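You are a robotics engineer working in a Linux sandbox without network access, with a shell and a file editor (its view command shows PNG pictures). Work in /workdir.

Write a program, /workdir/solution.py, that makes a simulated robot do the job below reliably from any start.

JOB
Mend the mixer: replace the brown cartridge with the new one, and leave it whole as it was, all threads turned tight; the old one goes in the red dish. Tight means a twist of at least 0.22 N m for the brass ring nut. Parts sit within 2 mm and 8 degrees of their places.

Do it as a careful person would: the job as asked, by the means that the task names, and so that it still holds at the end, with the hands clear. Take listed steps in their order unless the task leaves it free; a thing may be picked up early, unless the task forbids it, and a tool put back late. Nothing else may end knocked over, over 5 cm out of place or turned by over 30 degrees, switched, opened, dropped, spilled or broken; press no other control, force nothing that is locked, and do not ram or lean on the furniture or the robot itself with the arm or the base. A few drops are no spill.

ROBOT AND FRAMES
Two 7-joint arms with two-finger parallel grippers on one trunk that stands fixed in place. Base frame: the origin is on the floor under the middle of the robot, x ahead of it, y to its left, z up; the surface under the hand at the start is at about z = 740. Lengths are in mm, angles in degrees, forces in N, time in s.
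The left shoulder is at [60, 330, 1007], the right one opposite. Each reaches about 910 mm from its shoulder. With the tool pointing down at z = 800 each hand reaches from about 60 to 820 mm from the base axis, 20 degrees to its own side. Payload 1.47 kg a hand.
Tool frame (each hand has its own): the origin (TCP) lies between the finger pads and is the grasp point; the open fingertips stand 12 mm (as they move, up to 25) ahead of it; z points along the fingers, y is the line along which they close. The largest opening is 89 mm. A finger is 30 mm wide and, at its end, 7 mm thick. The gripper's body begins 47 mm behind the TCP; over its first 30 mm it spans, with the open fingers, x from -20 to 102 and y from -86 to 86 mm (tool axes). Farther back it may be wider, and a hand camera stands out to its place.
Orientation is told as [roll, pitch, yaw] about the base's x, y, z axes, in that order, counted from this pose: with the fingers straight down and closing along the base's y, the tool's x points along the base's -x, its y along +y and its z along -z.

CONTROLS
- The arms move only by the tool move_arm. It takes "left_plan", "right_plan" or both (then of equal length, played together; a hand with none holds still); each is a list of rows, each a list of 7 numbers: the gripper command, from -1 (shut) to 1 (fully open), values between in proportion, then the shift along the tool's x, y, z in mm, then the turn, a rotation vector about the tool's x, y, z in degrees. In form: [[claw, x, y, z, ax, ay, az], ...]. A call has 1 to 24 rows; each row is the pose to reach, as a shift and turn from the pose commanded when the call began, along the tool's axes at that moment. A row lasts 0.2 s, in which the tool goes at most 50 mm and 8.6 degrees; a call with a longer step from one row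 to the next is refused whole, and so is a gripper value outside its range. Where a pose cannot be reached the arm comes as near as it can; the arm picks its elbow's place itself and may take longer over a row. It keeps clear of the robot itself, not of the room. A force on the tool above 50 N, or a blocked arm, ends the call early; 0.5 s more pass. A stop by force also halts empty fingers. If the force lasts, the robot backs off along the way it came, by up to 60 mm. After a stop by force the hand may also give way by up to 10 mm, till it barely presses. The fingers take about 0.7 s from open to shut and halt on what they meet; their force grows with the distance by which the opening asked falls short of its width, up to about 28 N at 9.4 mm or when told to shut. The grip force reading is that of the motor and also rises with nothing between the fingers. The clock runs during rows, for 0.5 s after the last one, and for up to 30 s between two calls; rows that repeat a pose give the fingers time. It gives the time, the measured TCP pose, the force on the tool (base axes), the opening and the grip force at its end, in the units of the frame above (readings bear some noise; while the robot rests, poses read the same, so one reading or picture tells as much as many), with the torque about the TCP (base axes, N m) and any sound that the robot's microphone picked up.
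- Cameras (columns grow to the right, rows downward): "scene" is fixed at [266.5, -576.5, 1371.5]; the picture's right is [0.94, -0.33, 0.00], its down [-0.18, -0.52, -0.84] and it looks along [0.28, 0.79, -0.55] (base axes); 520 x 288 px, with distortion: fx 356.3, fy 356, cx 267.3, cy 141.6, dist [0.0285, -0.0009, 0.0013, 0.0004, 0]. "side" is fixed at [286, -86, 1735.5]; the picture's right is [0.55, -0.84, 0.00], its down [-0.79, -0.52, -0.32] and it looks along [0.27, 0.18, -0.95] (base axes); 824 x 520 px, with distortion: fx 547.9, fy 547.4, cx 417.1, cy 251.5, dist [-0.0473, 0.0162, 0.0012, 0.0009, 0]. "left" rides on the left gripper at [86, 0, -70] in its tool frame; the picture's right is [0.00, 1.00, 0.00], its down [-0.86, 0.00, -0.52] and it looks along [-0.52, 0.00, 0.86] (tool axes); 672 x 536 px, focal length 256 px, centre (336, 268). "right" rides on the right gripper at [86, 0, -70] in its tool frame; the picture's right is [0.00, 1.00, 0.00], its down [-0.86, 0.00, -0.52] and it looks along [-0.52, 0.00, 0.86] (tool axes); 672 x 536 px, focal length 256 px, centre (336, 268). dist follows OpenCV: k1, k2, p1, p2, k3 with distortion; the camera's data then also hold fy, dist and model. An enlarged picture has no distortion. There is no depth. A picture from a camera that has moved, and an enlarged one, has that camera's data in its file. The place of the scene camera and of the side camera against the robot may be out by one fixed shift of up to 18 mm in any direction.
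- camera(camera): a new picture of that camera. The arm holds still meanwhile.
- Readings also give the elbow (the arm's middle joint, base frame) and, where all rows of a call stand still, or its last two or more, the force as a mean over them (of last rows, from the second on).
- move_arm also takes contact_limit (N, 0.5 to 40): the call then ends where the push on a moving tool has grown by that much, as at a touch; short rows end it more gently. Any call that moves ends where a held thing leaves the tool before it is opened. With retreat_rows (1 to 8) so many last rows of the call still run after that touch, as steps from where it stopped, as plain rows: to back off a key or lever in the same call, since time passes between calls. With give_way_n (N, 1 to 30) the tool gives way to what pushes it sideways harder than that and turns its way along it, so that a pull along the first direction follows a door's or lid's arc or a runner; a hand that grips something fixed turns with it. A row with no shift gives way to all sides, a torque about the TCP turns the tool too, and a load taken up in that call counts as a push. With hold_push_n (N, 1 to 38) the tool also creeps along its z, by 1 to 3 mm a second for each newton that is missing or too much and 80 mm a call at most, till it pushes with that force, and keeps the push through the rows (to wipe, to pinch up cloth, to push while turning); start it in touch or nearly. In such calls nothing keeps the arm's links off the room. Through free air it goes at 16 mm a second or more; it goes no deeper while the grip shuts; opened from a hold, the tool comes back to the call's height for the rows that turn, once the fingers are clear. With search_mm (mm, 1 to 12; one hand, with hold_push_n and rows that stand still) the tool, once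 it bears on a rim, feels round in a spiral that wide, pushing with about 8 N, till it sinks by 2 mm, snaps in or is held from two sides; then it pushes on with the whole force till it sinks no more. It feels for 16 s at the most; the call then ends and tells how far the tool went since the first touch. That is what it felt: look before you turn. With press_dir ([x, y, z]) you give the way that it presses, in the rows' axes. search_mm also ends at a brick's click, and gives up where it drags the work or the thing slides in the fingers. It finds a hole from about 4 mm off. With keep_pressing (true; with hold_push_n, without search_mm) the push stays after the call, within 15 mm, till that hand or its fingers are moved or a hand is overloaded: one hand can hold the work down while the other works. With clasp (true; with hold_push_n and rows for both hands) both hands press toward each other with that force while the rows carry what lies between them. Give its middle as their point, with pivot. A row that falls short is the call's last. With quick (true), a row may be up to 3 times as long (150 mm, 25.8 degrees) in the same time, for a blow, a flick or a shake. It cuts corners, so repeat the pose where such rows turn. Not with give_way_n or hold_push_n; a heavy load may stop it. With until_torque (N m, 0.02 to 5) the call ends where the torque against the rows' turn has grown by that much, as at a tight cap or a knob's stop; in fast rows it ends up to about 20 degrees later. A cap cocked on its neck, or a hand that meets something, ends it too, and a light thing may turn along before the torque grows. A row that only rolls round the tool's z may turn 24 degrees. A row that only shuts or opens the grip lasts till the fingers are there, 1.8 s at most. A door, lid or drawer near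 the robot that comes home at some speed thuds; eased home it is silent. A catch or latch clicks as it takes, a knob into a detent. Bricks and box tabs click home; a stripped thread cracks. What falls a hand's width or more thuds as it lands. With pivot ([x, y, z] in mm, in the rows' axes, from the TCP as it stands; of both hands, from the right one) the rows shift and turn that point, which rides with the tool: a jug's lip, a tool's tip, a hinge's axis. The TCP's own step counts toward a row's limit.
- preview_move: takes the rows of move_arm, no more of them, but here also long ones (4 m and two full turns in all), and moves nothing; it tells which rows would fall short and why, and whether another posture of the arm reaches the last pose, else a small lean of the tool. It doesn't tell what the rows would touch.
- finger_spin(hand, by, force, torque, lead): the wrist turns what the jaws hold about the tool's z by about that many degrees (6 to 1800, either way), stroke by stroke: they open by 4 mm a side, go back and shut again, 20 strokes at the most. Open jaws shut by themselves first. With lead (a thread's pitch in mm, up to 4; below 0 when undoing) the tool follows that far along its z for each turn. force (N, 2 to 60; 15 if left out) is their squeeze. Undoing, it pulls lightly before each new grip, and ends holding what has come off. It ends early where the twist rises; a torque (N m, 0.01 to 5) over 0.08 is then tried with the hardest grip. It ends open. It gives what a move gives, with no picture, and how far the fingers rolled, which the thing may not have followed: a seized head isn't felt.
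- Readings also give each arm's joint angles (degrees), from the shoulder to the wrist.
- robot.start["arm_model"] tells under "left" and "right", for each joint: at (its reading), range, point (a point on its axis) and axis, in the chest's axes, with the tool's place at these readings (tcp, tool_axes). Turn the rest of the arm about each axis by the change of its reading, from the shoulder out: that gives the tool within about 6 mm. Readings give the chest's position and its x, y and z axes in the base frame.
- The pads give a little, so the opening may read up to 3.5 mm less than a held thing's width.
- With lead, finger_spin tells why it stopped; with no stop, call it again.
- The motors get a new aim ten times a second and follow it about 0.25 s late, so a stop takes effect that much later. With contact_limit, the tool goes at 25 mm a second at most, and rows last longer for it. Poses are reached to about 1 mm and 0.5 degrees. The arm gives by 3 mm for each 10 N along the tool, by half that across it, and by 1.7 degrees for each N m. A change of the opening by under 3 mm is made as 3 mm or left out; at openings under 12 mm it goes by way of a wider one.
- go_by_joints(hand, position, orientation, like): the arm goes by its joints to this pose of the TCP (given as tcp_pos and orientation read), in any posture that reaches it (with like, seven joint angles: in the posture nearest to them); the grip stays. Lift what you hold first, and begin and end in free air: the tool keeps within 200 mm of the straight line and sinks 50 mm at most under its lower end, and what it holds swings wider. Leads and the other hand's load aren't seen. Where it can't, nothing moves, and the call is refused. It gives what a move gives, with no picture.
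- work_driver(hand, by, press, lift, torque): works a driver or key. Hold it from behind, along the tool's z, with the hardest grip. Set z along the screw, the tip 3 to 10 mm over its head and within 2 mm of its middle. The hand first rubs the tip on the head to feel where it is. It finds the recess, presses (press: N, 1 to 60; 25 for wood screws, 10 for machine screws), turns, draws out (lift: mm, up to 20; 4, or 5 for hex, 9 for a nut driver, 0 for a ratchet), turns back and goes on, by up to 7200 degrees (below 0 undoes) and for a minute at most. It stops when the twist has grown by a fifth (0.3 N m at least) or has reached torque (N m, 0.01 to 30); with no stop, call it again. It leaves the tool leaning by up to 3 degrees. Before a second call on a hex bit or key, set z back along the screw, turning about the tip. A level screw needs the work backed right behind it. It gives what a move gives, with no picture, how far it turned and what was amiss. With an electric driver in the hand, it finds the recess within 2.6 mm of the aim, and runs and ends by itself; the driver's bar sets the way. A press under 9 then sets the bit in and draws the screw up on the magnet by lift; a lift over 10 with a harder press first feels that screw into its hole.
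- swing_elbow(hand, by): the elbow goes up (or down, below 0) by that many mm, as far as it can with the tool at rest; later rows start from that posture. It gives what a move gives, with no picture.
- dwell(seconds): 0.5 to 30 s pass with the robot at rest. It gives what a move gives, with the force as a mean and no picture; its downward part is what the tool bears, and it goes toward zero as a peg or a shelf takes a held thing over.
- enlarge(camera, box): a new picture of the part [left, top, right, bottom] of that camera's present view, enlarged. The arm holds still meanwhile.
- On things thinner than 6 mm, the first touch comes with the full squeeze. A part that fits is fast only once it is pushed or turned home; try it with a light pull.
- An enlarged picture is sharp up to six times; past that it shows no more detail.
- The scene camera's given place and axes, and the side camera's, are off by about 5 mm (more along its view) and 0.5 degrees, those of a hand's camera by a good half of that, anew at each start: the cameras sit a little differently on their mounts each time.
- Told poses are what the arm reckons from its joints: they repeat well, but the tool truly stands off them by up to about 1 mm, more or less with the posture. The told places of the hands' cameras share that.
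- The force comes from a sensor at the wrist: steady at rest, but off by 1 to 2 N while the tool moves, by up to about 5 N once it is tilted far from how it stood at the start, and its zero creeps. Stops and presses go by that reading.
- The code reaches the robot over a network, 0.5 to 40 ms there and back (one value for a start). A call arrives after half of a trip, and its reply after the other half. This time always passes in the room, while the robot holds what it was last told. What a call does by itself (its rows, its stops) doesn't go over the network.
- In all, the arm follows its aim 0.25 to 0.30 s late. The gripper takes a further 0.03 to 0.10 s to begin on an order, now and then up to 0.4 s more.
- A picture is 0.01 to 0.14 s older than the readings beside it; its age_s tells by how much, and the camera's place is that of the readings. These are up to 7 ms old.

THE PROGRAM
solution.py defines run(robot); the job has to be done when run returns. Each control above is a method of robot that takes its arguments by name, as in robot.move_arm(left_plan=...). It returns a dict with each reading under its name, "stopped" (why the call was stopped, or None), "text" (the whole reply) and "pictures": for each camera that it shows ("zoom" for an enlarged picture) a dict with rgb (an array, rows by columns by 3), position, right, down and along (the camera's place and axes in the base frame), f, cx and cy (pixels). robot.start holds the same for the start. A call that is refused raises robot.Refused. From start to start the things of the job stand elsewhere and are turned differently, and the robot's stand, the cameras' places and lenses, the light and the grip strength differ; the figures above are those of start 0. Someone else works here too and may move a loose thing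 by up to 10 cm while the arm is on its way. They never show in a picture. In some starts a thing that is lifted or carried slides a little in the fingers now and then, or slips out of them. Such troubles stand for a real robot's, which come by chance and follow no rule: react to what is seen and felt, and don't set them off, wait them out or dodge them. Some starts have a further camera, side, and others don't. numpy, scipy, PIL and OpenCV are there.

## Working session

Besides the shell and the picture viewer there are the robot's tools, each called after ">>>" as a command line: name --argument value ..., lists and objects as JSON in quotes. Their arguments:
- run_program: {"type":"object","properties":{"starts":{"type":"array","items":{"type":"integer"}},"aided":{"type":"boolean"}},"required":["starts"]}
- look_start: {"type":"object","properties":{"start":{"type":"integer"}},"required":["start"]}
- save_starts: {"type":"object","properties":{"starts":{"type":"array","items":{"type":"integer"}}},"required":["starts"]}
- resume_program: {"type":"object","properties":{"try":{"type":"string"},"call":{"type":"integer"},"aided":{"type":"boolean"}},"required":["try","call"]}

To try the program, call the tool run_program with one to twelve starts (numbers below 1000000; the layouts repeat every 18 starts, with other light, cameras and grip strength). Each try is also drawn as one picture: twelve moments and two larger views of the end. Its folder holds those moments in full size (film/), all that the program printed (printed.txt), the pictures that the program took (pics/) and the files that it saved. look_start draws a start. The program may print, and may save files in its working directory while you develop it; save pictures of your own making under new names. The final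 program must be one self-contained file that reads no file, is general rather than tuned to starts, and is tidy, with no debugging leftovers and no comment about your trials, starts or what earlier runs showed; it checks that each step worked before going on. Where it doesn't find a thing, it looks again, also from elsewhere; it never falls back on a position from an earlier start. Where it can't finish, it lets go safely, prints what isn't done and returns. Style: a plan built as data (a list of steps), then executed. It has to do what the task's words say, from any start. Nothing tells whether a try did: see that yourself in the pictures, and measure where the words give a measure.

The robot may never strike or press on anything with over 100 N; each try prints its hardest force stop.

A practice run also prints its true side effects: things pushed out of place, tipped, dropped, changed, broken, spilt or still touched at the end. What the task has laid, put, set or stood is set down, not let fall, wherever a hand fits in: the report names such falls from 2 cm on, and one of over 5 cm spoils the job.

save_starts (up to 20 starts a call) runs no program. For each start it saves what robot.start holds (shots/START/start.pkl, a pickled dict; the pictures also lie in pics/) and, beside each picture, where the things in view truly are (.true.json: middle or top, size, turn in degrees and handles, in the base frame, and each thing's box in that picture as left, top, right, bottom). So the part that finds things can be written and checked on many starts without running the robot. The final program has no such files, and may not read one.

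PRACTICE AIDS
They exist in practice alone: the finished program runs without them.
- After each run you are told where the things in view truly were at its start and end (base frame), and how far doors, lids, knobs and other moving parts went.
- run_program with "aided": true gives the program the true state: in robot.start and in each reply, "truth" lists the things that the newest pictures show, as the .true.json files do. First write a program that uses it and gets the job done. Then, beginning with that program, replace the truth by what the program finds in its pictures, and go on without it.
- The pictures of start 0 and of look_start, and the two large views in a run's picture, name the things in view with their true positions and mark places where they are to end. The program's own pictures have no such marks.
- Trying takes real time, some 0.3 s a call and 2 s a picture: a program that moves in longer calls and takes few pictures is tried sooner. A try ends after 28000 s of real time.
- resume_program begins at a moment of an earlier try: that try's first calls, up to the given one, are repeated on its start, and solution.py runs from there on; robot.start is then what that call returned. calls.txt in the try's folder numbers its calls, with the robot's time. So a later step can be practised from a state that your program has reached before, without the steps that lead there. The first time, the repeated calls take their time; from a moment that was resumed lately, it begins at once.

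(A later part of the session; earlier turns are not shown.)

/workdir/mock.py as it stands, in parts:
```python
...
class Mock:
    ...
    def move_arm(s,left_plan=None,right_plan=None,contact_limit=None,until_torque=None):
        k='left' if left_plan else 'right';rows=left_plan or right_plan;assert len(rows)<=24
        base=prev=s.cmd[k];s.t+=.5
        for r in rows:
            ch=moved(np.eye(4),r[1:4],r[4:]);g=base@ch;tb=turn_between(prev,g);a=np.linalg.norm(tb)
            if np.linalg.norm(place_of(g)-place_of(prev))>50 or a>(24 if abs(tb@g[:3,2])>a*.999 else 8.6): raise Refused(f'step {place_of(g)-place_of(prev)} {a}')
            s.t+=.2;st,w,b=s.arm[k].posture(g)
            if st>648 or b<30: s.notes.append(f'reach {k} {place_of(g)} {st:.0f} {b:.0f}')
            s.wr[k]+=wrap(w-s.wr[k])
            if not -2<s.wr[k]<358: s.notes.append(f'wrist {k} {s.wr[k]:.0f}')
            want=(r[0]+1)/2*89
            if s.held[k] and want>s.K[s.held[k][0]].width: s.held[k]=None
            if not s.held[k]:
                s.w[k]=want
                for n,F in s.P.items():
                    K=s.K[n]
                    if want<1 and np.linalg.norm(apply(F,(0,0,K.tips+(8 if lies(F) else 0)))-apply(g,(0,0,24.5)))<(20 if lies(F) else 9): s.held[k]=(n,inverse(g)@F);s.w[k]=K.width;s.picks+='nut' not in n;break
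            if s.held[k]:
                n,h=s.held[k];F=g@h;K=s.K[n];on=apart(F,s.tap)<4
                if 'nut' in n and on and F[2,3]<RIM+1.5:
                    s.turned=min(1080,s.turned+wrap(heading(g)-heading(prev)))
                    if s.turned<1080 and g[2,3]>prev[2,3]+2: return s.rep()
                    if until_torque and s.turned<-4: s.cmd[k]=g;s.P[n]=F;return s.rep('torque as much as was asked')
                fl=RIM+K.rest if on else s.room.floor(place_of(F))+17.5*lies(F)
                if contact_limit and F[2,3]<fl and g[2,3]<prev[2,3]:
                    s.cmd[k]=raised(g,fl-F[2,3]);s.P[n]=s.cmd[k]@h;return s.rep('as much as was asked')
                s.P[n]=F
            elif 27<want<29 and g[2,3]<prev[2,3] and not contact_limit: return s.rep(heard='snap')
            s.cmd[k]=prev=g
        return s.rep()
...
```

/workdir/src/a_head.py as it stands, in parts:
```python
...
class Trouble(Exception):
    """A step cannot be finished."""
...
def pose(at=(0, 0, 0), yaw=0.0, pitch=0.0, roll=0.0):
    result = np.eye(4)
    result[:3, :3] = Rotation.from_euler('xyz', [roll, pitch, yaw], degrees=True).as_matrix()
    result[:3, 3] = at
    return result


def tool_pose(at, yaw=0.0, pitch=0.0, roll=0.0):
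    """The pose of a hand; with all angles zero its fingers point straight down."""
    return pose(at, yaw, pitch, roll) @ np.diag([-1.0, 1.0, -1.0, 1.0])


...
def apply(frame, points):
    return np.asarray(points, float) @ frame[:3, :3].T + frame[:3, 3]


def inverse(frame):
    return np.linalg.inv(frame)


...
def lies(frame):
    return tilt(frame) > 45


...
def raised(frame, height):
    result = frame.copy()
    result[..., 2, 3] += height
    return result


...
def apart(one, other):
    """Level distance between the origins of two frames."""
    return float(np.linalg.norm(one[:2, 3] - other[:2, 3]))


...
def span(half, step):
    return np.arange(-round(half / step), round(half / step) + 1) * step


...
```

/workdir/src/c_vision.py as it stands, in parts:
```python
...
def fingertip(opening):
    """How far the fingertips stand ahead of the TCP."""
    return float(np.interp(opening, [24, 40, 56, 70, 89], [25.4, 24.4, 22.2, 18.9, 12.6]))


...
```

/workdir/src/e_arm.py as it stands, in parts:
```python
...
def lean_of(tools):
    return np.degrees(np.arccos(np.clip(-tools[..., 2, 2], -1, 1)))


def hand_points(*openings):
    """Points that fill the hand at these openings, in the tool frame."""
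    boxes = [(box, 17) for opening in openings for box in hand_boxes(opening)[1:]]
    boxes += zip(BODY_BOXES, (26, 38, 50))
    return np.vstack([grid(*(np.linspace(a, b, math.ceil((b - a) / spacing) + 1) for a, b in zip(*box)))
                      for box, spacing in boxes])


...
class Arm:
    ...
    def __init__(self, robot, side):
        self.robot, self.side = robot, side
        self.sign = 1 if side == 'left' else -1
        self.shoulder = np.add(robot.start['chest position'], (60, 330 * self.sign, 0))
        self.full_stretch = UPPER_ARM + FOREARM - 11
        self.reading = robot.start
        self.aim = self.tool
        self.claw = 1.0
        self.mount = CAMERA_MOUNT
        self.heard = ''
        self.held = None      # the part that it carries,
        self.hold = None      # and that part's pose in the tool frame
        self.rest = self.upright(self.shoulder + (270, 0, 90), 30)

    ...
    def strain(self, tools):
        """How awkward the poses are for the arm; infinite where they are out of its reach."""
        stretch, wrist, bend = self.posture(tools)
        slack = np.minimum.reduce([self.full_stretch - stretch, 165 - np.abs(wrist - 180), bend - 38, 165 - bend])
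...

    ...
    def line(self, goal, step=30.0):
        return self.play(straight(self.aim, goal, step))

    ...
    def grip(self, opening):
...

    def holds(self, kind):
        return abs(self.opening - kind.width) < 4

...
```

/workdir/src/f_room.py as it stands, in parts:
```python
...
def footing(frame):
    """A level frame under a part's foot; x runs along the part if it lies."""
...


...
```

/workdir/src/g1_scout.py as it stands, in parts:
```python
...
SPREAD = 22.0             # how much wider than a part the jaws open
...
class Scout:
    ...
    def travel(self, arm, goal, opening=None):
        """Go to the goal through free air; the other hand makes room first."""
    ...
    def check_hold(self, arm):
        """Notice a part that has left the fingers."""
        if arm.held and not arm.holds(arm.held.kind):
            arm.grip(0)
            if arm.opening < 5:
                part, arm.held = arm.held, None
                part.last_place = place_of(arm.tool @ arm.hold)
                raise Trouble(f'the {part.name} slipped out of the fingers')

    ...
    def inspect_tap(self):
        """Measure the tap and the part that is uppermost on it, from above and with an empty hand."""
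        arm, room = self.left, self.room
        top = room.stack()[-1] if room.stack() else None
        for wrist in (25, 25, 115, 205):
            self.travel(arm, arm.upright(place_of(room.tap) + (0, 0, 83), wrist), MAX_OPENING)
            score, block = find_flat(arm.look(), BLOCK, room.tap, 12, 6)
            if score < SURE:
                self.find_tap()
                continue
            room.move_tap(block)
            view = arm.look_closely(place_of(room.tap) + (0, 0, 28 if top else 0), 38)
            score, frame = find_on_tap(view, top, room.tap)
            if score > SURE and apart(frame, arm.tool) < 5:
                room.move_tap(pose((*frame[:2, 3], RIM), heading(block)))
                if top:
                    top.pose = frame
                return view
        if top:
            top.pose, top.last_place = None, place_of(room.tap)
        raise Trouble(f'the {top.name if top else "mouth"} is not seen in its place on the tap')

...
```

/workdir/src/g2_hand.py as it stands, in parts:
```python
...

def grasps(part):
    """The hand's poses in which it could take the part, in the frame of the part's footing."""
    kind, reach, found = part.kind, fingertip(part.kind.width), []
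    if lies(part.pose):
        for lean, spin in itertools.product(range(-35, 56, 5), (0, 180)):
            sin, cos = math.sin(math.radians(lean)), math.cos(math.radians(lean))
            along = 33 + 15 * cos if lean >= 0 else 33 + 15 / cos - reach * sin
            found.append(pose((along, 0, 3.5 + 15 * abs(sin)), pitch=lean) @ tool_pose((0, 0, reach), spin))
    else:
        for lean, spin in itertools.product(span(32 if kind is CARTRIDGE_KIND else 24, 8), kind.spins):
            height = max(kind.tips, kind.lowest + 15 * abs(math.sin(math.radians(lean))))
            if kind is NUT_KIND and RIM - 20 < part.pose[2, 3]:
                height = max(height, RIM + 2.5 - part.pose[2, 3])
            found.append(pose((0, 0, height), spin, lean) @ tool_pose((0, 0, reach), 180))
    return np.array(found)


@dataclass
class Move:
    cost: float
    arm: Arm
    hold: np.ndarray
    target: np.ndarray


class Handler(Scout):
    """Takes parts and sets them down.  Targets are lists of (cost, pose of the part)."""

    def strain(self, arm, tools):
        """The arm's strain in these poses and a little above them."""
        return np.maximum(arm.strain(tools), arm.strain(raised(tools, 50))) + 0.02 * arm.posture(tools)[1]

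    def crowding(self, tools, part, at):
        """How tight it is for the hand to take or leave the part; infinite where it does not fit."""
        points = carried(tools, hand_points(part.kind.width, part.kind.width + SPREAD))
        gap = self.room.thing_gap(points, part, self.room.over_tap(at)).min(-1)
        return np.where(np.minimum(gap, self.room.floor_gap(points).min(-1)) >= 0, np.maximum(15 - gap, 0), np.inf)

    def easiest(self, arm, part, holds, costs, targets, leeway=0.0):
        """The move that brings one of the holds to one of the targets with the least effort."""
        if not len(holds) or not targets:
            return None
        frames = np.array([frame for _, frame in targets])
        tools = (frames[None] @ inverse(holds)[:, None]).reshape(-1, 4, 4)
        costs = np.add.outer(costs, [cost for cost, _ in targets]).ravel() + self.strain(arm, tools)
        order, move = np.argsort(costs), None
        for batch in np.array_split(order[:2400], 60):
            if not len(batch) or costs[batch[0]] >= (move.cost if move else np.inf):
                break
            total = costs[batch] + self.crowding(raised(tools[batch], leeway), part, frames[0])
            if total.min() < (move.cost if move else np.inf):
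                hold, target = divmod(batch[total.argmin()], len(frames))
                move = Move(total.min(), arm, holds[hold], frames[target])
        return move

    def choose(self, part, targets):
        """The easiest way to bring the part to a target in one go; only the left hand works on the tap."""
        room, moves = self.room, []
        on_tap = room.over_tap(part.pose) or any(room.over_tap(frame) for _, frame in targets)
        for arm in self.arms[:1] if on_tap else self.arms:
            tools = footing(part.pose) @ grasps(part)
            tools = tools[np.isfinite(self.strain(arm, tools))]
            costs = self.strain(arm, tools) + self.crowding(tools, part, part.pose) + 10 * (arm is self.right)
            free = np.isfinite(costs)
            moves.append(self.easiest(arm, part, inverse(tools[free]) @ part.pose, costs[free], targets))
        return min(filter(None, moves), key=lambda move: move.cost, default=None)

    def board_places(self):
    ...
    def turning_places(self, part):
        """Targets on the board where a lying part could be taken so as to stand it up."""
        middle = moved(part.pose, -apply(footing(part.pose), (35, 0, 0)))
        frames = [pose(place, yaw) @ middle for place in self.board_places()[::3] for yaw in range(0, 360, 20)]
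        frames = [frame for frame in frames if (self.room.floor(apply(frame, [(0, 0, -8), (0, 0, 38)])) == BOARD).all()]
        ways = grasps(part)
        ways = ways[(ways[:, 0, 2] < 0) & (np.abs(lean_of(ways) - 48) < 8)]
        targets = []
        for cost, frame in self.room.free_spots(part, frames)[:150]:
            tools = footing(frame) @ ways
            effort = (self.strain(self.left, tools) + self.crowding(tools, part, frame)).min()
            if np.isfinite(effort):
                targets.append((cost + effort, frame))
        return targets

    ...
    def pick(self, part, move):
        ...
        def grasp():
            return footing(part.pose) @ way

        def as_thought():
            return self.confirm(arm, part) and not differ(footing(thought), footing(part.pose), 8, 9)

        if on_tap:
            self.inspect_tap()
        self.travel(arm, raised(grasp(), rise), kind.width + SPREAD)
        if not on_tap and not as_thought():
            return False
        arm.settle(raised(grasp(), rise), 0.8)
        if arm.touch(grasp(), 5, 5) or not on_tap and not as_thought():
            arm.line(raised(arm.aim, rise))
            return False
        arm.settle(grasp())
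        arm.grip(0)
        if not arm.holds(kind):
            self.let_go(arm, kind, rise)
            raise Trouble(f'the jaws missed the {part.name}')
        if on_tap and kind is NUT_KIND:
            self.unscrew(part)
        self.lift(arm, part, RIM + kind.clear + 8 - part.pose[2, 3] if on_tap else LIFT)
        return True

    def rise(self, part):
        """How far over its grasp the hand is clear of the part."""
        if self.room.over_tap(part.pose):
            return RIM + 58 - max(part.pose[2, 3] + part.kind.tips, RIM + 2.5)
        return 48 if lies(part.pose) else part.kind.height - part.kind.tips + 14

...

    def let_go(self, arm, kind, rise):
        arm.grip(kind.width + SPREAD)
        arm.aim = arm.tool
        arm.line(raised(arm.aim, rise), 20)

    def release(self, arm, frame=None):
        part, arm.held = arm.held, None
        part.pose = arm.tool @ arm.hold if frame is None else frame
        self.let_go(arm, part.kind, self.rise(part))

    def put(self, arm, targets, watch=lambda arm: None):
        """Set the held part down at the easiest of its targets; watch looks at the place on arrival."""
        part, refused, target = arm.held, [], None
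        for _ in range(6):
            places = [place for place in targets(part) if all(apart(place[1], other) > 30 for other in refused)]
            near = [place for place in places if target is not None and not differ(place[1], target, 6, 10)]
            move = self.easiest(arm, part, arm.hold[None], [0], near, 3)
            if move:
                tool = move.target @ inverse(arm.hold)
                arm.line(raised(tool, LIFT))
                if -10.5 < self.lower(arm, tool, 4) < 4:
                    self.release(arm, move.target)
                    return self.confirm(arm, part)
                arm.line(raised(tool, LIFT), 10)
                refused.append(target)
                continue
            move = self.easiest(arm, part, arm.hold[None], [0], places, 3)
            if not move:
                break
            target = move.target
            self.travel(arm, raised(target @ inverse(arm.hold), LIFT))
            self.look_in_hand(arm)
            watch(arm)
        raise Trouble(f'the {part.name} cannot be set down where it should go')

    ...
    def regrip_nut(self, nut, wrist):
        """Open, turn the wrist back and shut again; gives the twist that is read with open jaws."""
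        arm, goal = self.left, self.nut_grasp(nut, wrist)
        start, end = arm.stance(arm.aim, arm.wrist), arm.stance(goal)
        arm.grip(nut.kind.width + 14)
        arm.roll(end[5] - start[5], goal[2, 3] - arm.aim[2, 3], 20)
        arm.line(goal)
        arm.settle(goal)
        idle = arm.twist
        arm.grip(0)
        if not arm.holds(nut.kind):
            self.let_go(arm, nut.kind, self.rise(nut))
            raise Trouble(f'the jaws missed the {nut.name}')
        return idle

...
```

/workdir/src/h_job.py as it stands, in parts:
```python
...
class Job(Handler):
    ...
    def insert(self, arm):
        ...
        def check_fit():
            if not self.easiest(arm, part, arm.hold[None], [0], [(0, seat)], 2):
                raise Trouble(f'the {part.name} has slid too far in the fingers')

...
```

```bash
cd /workdir; python - <<'E'
s=open('src/g2_hand.py').read()
a=s.index("def grasps");b=s.index("class Handler")
s=s[:a]+'''def grasps(part):
    """The ways to take a part: for each width between the jaws, the hand's poses over the part's footing."""
    kind, found = part.kind, {}

    def add(width, tips, spin):
        found.setdefault(width, []).append(tips @ tool_pose((0, 0, fingertip(width)), spin))

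    if lies(part.pose):
        for lean, spin in itertools.product(range(-40, 56, 5), (0, 180)):
            sin, cos = math.sin(math.radians(lean)), math.cos(math.radians(lean))
            height = 3.5 + 15 * abs(sin)
            if lean >= 0:
                add(kind.width, pose((33 + 15 * cos, 0, height), pitch=lean), spin)
            if lean <= 30:
                add(2 * LYING_AXIS, pose((16 - (LYING_AXIS - height) * sin / cos, 0, height), pitch=lean), spin)
    else:
        least = RIM + 2.5 - part.pose[2, 3] if kind is NUT_KIND and part.pose[2, 3] > RIM - 20 else 0
        for lean, spin in itertools.product(span(32 if kind is CARTRIDGE_KIND else 24, 8), kind.spins):
            height = max(kind.tips, kind.lowest + 15 * abs(math.sin(math.radians(lean))), least)
            add(kind.width, pose((0, 0, height), spin, lean), 180)
    return {width: np.array(ways) for width, ways in found.items()}


@dataclass
class Move:
    cost: float
    arm: Arm
    width: float
    hold: np.ndarray
    target: np.ndarray


'''+s[b:]
s=s.replace("def crowding(self, tools, part, at):","def crowding(self, tools, part, width, at):").replace("hand_points(part.kind.width, part.kind.width + SPREAD)","hand_points(width, width + SPREAD)")
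s=s.replace("def easiest(self, arm, part, holds, costs, targets, leeway=0.0):","def easiest(self, arm, part, width, holds, costs, targets, leeway=0.0):").replace("leeway), part, frames[0])","leeway), part, width, frames[0])").replace("Move(total.min(), arm, holds","Move(total.min(), arm, width, holds")
s=s.replace('''        for arm in self.arms[:1] if on_tap else self.arms:
            tools = footing(part.pose) @ grasps(part)
            tools = tools[np.isfinite(self.strain(arm, tools))]
            costs = self.strain(arm, tools) + self.crowding(tools, part, part.pose) + 10 * (arm is self.right)
            free = np.isfinite(costs)
            moves.append(self.easiest(arm, part, inverse(tools[free]) @ part.pose, costs[free], targets))
        return min(filter(None, moves), key=lambda move: move.cost, default=None)
''','''        for arm, (width, ways) in itertools.product(self.arms[:1 if on_tap else 2], grasps(part).items()):
            tools = footing(part.pose) @ ways
            costs = self.strain(arm, tools) + self.crowding(tools, part, width, part.pose) + 10 * (arm is self.right)
            free = np.isfinite(costs)
            moves.append(self.easiest(arm, part, width, inverse(tools[free]) @ part.pose, costs[free], targets))
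        return min(filter(None, moves), key=lambda move: move.cost, default=None)

    def best_target(self, arm, targets):
        """The easiest move to a target for the part as it is held now."""
        return self.easiest(arm, arm.held, arm.width, arm.hold[None], [0], targets, 2.5)
''')
s=s.replace('''        ways = grasps(part)
        ways = ways[(ways[:, 0, 2] < 0) & (np.abs(lean_of(ways) - 48) < 8)]
''','''        ways = grasps(part)[part.kind.width]
        ways = ways[lean_of(ways) > 42]
''').replace("self.crowding(tools, part, frame)).min()","self.crowding(tools, part, part.kind.width, frame)).min()")
s=s.replace("self.travel(arm, raised(grasp(), rise), kind.width + SPREAD)","self.travel(arm, raised(grasp(), rise), move.width + SPREAD)")
s=s.replace('''        arm.grip(0)
        if not arm.holds(kind):
            self.let_go(arm, kind, rise)
            raise Trouble(f'the jaws missed the {part.name}')
''','''        self.take_hold(arm, part, move.width)
''')
s=s.replace('''    def rise(self, part):''','''    def take_hold(self, arm, part, width):
        arm.width = width
        arm.grip(0)
        if not arm.holds():
            self.let_go(arm, part)
            raise Trouble(f'the jaws missed the {part.name}')

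    def rise(self, part):''')
s=s.replace('''    def let_go(self, arm, kind, rise):
        arm.grip(kind.width + SPREAD)
        arm.aim = arm.tool
        arm.line(raised(arm.aim, rise), 20)
''','''    def let_go(self, arm, part):
        arm.grip(arm.width + SPREAD)
        arm.aim = arm.tool
        arm.line(raised(arm.aim, self.rise(part)), 20)
''').replace("self.let_go(arm, part.kind, self.rise(part))","self.let_go(arm, part)")
s=s.replace("self.easiest(arm, part, arm.hold[None], [0], near, 3)","self.best_target(arm, near)").replace("self.easiest(arm, part, arm.hold[None], [0], places, 3)","self.best_target(arm, places)")
s=s.replace('''        arm.grip(0)
        if not arm.holds(nut.kind):
            self.let_go(arm, nut.kind, self.rise(nut))
            raise Trouble(f'the jaws missed the {nut.name}')
''','''        self.take_hold(arm, nut, nut.kind.width)
''').replace("self.let_go(arm, nut.kind, self.rise(nut))","self.let_go(arm, nut)")
open('src/g2_hand.py','w').write(s)
s=open('src/h_job.py').read()
s=s.replace("self.easiest(arm, part, arm.hold[None], [0], [(0, seat)], 2)","self.best_target(arm, [(0, seat)])").replace("self.let_go(arm, nut.kind, self.rise(nut))","self.let_go(arm, nut)")
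open('src/h_job.py','w').write(s)
s=open('src/e_arm.py').read()
s=s.replace('''        self.hold = None      # and that part's pose in the tool frame
''','''        self.hold = None      # that part's pose in the tool frame,
        self.width = 0.0      # and its width between the jaws
''').replace('''    def holds(self, kind):
        return abs(self.opening - kind.width) < 4''','''    def holds(self):
        return abs(self.opening - self.width) < 4''')
open('src/e_arm.py','w').write(s)
s=open('src/g1_scout.py').read()
s=s.replace("not arm.holds(arm.held.kind)","not arm.holds()").replace("if score > SURE and apart(frame, arm.tool) < 5","if score > 0.6 and apart(frame, arm.tool) < 5")
open('src/g1_scout.py','w').write(s)
s=open('mock.py').read()
s=s.replace("if want<1 and np.linalg.norm(apply(F,(0,0,K.tips+(8 if lies(F) else 0)))-apply(g,(0,0,24.5)))<(20 if lies(F) else 9): s.held[k]=(n,inverse(g)@F);s.w[k]=K.width;","if want<1 and np.linalg.norm(apply(F,(0,0,32 if lies(F) else K.tips))-apply(g,(0,0,24.5)))<(30 if lies(F) else 9): s.held[k]=(n,inverse(g)@F);s.w[k]=35 if lies(F) and apply(inverse(F)@g,(0,0,24.5))[2]<30 else K.width;").replace("want>s.K[s.held[k][0]].width","want>s.w[k]")
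open('mock.py','w').write(s)
E
for s in 4 17 8; do python mock.py $s;  grep -E "choose|lower" /tmp/trace.txt | head -9 | cut -c1-170; done
```

```text
The mixer is mended and the old cartridge is in the dish.
4 t 471 cpu 7 picks 8 []
  20   30.4   choose(new cartridge, list1) -> None
  20   30.4   choose(new cartridge, list288) -> None
  20   30.4   choose(new cartridge, list41) -> Move(129 left hold P[2.6, 14.7, 7.4, -100.0, 60.0] -> P[648.9, 355.5, 766.5, 80.0, 90.0])
  33   54.9     lower(left, T[650.2, 362.8, 781.4, -100.0, 30.0, 0.0], 4) -> -0.00 at T[650.2, 362.8, 781.4, -100.0, 30.0, 0.0] w 35.0 F [0, 0, 0] tw 0.00 
  36   56.9   choose(new cartridge, list1) -> None
  36   56.9   choose(new cartridge, list288) -> Move(103 left hold P[2.5, 14.2, 54.1, -100.0, 105.0] -> P[680.0, 290.0, 749.0, 40.0, 0.0])
  48   77.5     lower(left, P[672.8, 302.5, 803.1, -60.0, 105.0], 4) -> -0.00 at P[672.8, 302.5, 803.1, -60.0, 105.0] w 24.0 F [0, 0, 0] tw 0.00 
  51   79.5   choose(new cartridge, list1) -> Move(8 left hold T[0.0, -0.0, 66.4, -165.0, -0.0, -0.0] -> P[677.0, 140.0, 819.0, 180.0, 0.0])
  51   79.5   choose(lever, list300) -> Move(11 left hold T[0.0, 0.0, 28.2, -165.0, 0.0, 0.0] -> P[580.0, 315.0, 749.0, -165.0, 0.0])
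stand the new cartridge ready: no hand can get at the new cartridge
stand the new cartridge ready: no hand can get at the new cartridge
stand the new cartridge ready: no hand can get at the new cartridge
stand the new cartridge ready: no hand can get at the new cartridge
stand the new cartridge ready: no hand can get at the new cartridge
stand the new cartridge ready: no hand can get at the new cartridge
Not done: stand the new cartridge ready; pull off the lever; pull off the dome; unscrew the ring nut; put the old cartridge in the dish; set the new cartridge in; screw the ring nut tight; snap the dome on; snap the lever on; see that the old cartridge is in the dish.
17 t 36 cpu 7 picks 0 []
  20   30.4   choose(new cartridge, list1) -> None
  20   30.4   choose(new cartridge, list288) -> None
  20   30.4   choose(new cartridge, list41) -> None
  20   30.4   choose(new cartridge, list1) -> None
  20   30.4   choose(new cartridge, list288) -> None
  20   30.4   choose(new cartridge, list41) -> None
  20   30.4   choose(new cartridge, list1) -> None
  20   30.4   choose(new cartridge, list288) -> None
  20   30.4   choose(new cartridge, list41) -> None
The mixer is mended and the old cartridge is in the dish.
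8 t 482 cpu 9 picks 8 []
  20   29.8   choose(new cartridge, list1) -> None
  20   29.8   choose(new cartridge, list288) -> None
  20   29.8   choose(new cartridge, list78) -> Move(55 left hold P[1.9, 10.5, 16.0, -100.0, 90.0] -> P[565.2, 333.3, 766.5, 65.0, 90.0])
  31   46.9     lower(left, T[572.0, 347.8, 777.2, 65.0, 0.0, 0.0], 4) -> 0.00 at T[572.0, 347.8, 777.2, 65.0, 0.0, 0.0] w 35.0 F [0, 0, 0] tw 0.00 
  34   48.9   choose(new cartridge, list1) -> None
  34   48.9   choose(new cartridge, list288) -> Move(102 left hold T[2.6, 14.9, 60.8, -100.0, -50.0, -0.0] -> P[505.0, 340.0, 749.0, -80.0, 0.0])
  46   67.5     lower(left, T[520.1, 340.0, 809.8, 180.0, -50.0, 0.0], 4) -> 0.00 at T[520.1, 340.0, 809.8, -180.0, -50.0, -0.0] w 24.0 F [0, 0, 0] tw 0.00 
  49   69.5   choose(new cartridge, list1) -> Move(8 left hold T[-0.0, 0.0, 66.4, -120.0, 0.0, 0.0] -> P[527.0, 190.0, 819.0, 180.0, 0.0])
  49   69.5   choose(lever, list300) -> Move(17 left hold T[0.0, -0.0, 28.2, -165.0, 0.0, 0.0] -> P[580.0, 415.0, 749.0, 75.0, 0.0])
```

```bash
cd /workdir && ls && wc -l src/* && cat build.sh && cat src/a_head.py src/b_shapes.py
```

```text
ax.pkl
base.py
build.sh
cal010.pkl
common.py
devlog.py
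lib.py
mock.py
mont.py
mounts.pkl
pics
runs
shots
showlog.py
solution.py
src
start0
t1.py
t10.py
t11.py
t12.py
t13.py
t14.py
t15.py
t16.py
t17.py
t18.py
t2.py
t3.py
t4.py
t5.py
t6.py
t7.py
t8.py
t9.py
t_cal.py
v
  130 src/a_head.py
  130 src/b_shapes.py
  153 src/c_vision.py
  165 src/d_find.py
  172 src/e_arm.py
  126 src/f_room.py
  226 src/g1_scout.py
  286 src/g2_hand.py
  200 src/h_job.py
 1588 total
#!/bin/sh
# build.sh [dev]
cat src/[a-h]*_*.py > solution.py
[ "$1" = dev ] && cat devlog.py >> solution.py
python -m pyflakes solution.py 2>/dev/null; wc -l solution.py
"""Mend the mixer tap: take it apart, swap the cartridge and build it up again.

The hand cameras find every part by matching a small edge model of it, on the table as well
as between the fingers.  The job is the list of steps in PLAN, at the end of this file.
Lengths are in mm, angles in degrees, forces in N; a pose is a 4 x 4 matrix.
"""
import itertools
import math
from dataclasses import dataclass

import cv2
import numpy as np
from scipy.optimize import least_squares
from scipy.spatial.transform import Rotation

TABLE = 740.0
BOARD = TABLE + 9
DISH_FLOOR = BOARD + 4
BLOCK_TOP = BOARD + 26
RIM = BOARD + 108
THREAD_PITCH = 1.5
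MAX_OPENING = 89.0


class Trouble(Exception):
    """A step cannot be finished."""


# ---------------------------------------------------------------- geometry

def pose(at=(0, 0, 0), yaw=0.0, pitch=0.0, roll=0.0):
    result = np.eye(4)
    result[:3, :3] = Rotation.from_euler('xyz', [roll, pitch, yaw], degrees=True).as_matrix()
    result[:3, 3] = at
    return result


def tool_pose(at, yaw=0.0, pitch=0.0, roll=0.0):
    """The pose of a hand; with all angles zero its fingers point straight down."""
    return pose(at, yaw, pitch, roll) @ np.diag([-1.0, 1.0, -1.0, 1.0])


def tool_angles(tool):
    """Yaw, pitch and roll of a hand."""
    upright = tool[:3, :3] @ np.diag([-1.0, 1.0, -1.0])
    return Rotation.from_matrix(upright).as_euler('xyz', degrees=True)[::-1]


def moved(frame, shift=(0, 0, 0), turn=(0, 0, 0)):
    """The frame shifted, and turned about its own origin, along the outer axes."""
    result = frame.copy()
    result[:3, :3] = Rotation.from_rotvec(turn, degrees=True).as_matrix() @ frame[:3, :3]
    result[:3, 3] += shift
    return result


def apply(frame, points):
    return np.asarray(points, float) @ frame[:3, :3].T + frame[:3, 3]


def inverse(frame):
    return np.linalg.inv(frame)


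def place_of(frame):
    return frame[:3, 3].copy()


def heading(frame):
    return math.degrees(math.atan2(frame[1, 0], frame[0, 0]))


def tilt(frame):
    return math.degrees(math.acos(np.clip(frame[2, 2], -1, 1)))


def lies(frame):
    return tilt(frame) > 45


def axis_heading(frame):
    """The way that a lying part's top points."""
    return math.degrees(math.atan2(frame[1, 2], frame[0, 2]))


def raised(frame, height):
    result = frame.copy()
    result[..., 2, 3] += height
    return result


def turn_between(one, other):
    """The rotation vector that turns one frame into the other, along the outer axes."""
    return Rotation.from_matrix(other[:3, :3] @ one[:3, :3].T).as_rotvec(degrees=True)


def differ(one, other, shift, turn):
    return (np.linalg.norm(place_of(other) - place_of(one)) > shift
            or np.linalg.norm(turn_between(one, other)) > turn)


def straight(start, goal, step=40.0, turn=8.0):
    """Poses from start to goal, at most step and turn apart."""
    shift, rotation = place_of(goal) - place_of(start), turn_between(start, goal)
    count = math.ceil(max(np.linalg.norm(shift) / step, np.linalg.norm(rotation) / turn, 1))
    return [moved(start, shift * k / count, rotation * k / count) for k in range(1, count + 1)]


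def apart(one, other):
    """Level distance between the origins of two frames."""
    return float(np.linalg.norm(one[:2, 3] - other[:2, 3]))


def wrap(angle, period=360.0):
    return (angle + period / 2) % period - period / 2


def span(half, step):
    return np.arange(-round(half / step), round(half / step) + 1) * step


def grid(*axes):
    return np.stack(np.meshgrid(*axes, indexing='ij'), -1).reshape(-1, len(axes)).astype(float)


def level(angle, radius=1.0):
    angle = np.radians(angle)
    return np.stack([np.cos(angle), np.sin(angle), 0 * angle], -1) * radius


# ---------------------------------------------------------------- models of the things
# A model's origin is the middle of its foot; x points along its handle, key or spout.

def ring(radius, z, corners=48, at=(0, 0)):
    return polygon(level(np.arange(corners) * 360 / corners, radius) + [*at, z])


def polygon(points):
    return list(zip(points, np.roll(points, -1, axis=0)))


def rectangle(x0, x1, half_width, z):
    return polygon([(x0, -half_width, z), (x1, -half_width, z), (x1, half_width, z), (x0, half_width, z)])


def mirrored(start, end):
    return [(start, end), (np.multiply(start, (1, -1, 1)), np.multiply(end, (1, -1, 1)))]


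@dataclass
class Shape:
    """Edges to look for, and the solids that may hide them."""
    edges: list
    walls: list = ()      # (radius, z0, z1): round walls, seen by their outline
    tubes: list = ()      # (inner radius, outer radius, z0, z1)
    boxes: list = ()      # (lowest corner, highest corner)

    def outline(self, eye, spacing):
        """Points on the edges that show from eye, and the edges' directions there."""
        segments = list(self.edges)
        bearing = math.degrees(math.atan2(eye[1], eye[0]))
        for radius, z0, z1 in self.walls:
            graze = math.degrees(math.acos(min(1.0, radius / math.hypot(*eye[:2]))))
            for foot in level(bearing + np.array([-graze, graze]), radius):
                segments.append((foot + (0, 0, z0), foot + (0, 0, z1)))
        start, end = np.array(segments, float).transpose(1, 0, 2)
        length = np.linalg.norm(end - start, axis=1)
        marks = np.arange(spacing / 2, length.sum(), spacing)
        index = np.searchsorted(np.cumsum(length), marks)
        along = (end - start)[index] / length[index, None]
        points = end[index] - along * (np.cumsum(length)[index] - marks)[:, None]
        shown = self.shows(points, eye)
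        return points[shown], along[shown]

    def shows(self, points, eye):
        ray = (eye - points) / np.linalg.norm(eye - points, axis=1, keepdims=True)
        probe = points[:, None] + ray[:, None] * np.geomspace(1, 90, 40)[:, None]
        radius, z = np.hypot(probe[..., 0], probe[..., 1]), probe[..., 2]
        hidden = np.zeros(z.shape, bool)
        for inner, outer, z0, z1 in self.tubes:
            hidden |= (radius >= inner) & (radius < outer - 0.3) & (z > z0) & (z < z1 - 0.2)
        for low, high in self.boxes:
            hidden |= ((probe > np.add(low, 0.2)) & (probe < np.subtract(high, 0.2))).all(-1)
        return ~hidden.any(1)


def cartridge(edges, walls=(), boxes=()):
    rings = ring(17.5, 0.5) + ring(17.5, 28.9) + ring(12, 30) + ring(12, 54.9) + ring(11.1, 56)
    return Shape(rings + edges, [(17.5, 1, 29), (12, 30, 55), *walls], [(0, 17.5, 0, 29.3), (0, 12, 0, 55.3)],
                 [((-5, -5, 55), (5, 5, 74)), *boxes])


DOTS = np.array([(10, -5, 26.2), (10, 5, 26.2)])      # the lever's red dot and its blue dot
KEY_SPOTS = np.array([(17.8, -2, 30), (17.8, 2, 30), (19, 0, 8), (19, 0, 16), (19, 0, 24)])
SHOULDER_SPOTS = level(np.arange(0, 360, 45), 14.5) + (0, 0, 30)
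NECK_SPOTS = level(np.arange(0, 360, 45), 9.2) + (0, 0, 56)
STEM_EDGES = (rectangle(-5, 5, 5, 56) + rectangle(-3.9, 3.9, 3.9, 76)
              + [((x, y, 56), (x, y, 72)) for x in (-5, 5) for y in (-5, 5)])
KEY_EDGES = mirrored((19, 4, 1), (19, 4, 29)) + [((16.2, -4, 30), (16.2, 4, 30))]

DOT_RINGS = Shape(ring(2.8, DOTS[0, 2], 12, DOTS[0, :2]) + ring(2.8, DOTS[1, 2], 12, DOTS[1, :2]))
HUB = Shape(ring(20.5, 26) + ring(22.5, 24), tubes=[(0, 22.5, 0, 24), (0, 20.5, 0, 26)])
LEVER = Shape(HUB.edges + DOT_RINGS.edges + mirrored((24, 10, 22.8), (82, 10, 22.8)),
              tubes=HUB.tubes, boxes=[((18, -8, 15), (84, 8, 25))])
DOME = Shape(ring(13.4, 20) + ring(22, 19.7) + ring(24.5, 16), tubes=[(14, 24.5, 0, 16), (14, 22, 0, 19.7)])
NUT = Shape(ring(12.7, 22.3, 12) + ring(19.9, 22.6, 12) + ring(20.2, 7.6),
            tubes=[(13.4, 19.2, 8, 22), (13.4, 20.2, 0, 7.6)])
ROUND_NUT = Shape(ring(12.4, 22.3) + ring(19.5, 22.6))
CARTRIDGE = cartridge(STEM_EDGES + KEY_EDGES, boxes=[((16, -4, 0), (19, 4, 30))])
ROUND_CARTRIDGE = cartridge([], walls=[(5.8, 57, 75)])
STEM = Shape(STEM_EDGES, boxes=CARTRIDGE.boxes)
MOUTH = Shape(ring(20.6, -0.4) + ring(24.5, -0.5))
NECK = Shape(ring(12, 54.9) + ring(11.1, 56) + STEM_EDGES, [(12, 38, 55)], CARTRIDGE.tubes, CARTRIDGE.boxes)
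BLOCK = Shape(rectangle(-60, 100, 60, -82.6), tubes=[(0, 26, -80, 20)], boxes=[((0, -14, -60), (115, 14, -15))])
DISH = Shape(rectangle(-54, 54, 44, 21))
BOARD_TOP = Shape(rectangle(-100, 100, 265, 0))


@dataclass(eq=False)
class Kind:
    """What is known of a kind of part."""
    shape: Shape
    rough: Shape          # the same from all sides, for the first search
    bulk: list            # (x0, x1, radius, z0, z1): the room that it takes
    period: float         # the turn after which it looks alike; 0 if it is round
    spins: range          # turns of the hand about it at which the jaws can take it
    width: float          # the opening that the jaws read when they hold it
    tips: float           # the fingertips' height over its foot when it is held,
    lowest: float         # and the least height of their corners
    seat: float           # its foot's height over the tap's rim when it is home,
    rest: float           # when it has been put on but not yet made fast,
    gate: float           # just before it enters the close fit,
    clear: float          # and when it is lifted clear of the tap
    pull: float           # the force that may be used to lift it off

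    @property
    def height(self):
        return max(block[4] for block in self.bulk)


LEVER_KIND = Kind(LEVER, HUB, [(0, 0, 22.5, 0, 26), (25, 75, 11, 14, 26)], 360, range(-30, 31, 15),
                  width=44.8, tips=4.5, lowest=2.5, seat=21, rest=22, gate=36, clear=44, pull=16)
DOME_KIND = Kind(DOME, DOME, [(0, 0, 24.5, 0, 20)], 0, range(-180, 180, 15),
                 width=47.2, tips=5, lowest=2.5, seat=0, rest=1, gate=19, clear=44, pull=16)
NUT_KIND = Kind(NUT, ROUND_NUT, [(0, 0, 20.5, 0, 23)], 30, range(-180, 180, 30),
                width=38.6, tips=7, lowest=2.5, seat=-8, rest=-3.5, gate=21, clear=44, pull=7)
CARTRIDGE_KIND = Kind(CARTRIDGE, ROUND_CARTRIDGE, [(0, 0, 19, 0, 30), (0, 0, 12, 30, 76)], 360, range(-180, 180, 15),
                      width=24, tips=41, lowest=32, seat=-38, rest=-38, gate=-6, clear=7, pull=9)
LYING_AXIS = 17.5


@dataclass(eq=False)
class Part:
    name: str
    kind: Kind
    blue: bool = False
    pose: np.ndarray = None           # none while it is carried or missing
    last_place: np.ndarray = None     # where to look first when it is missing
```

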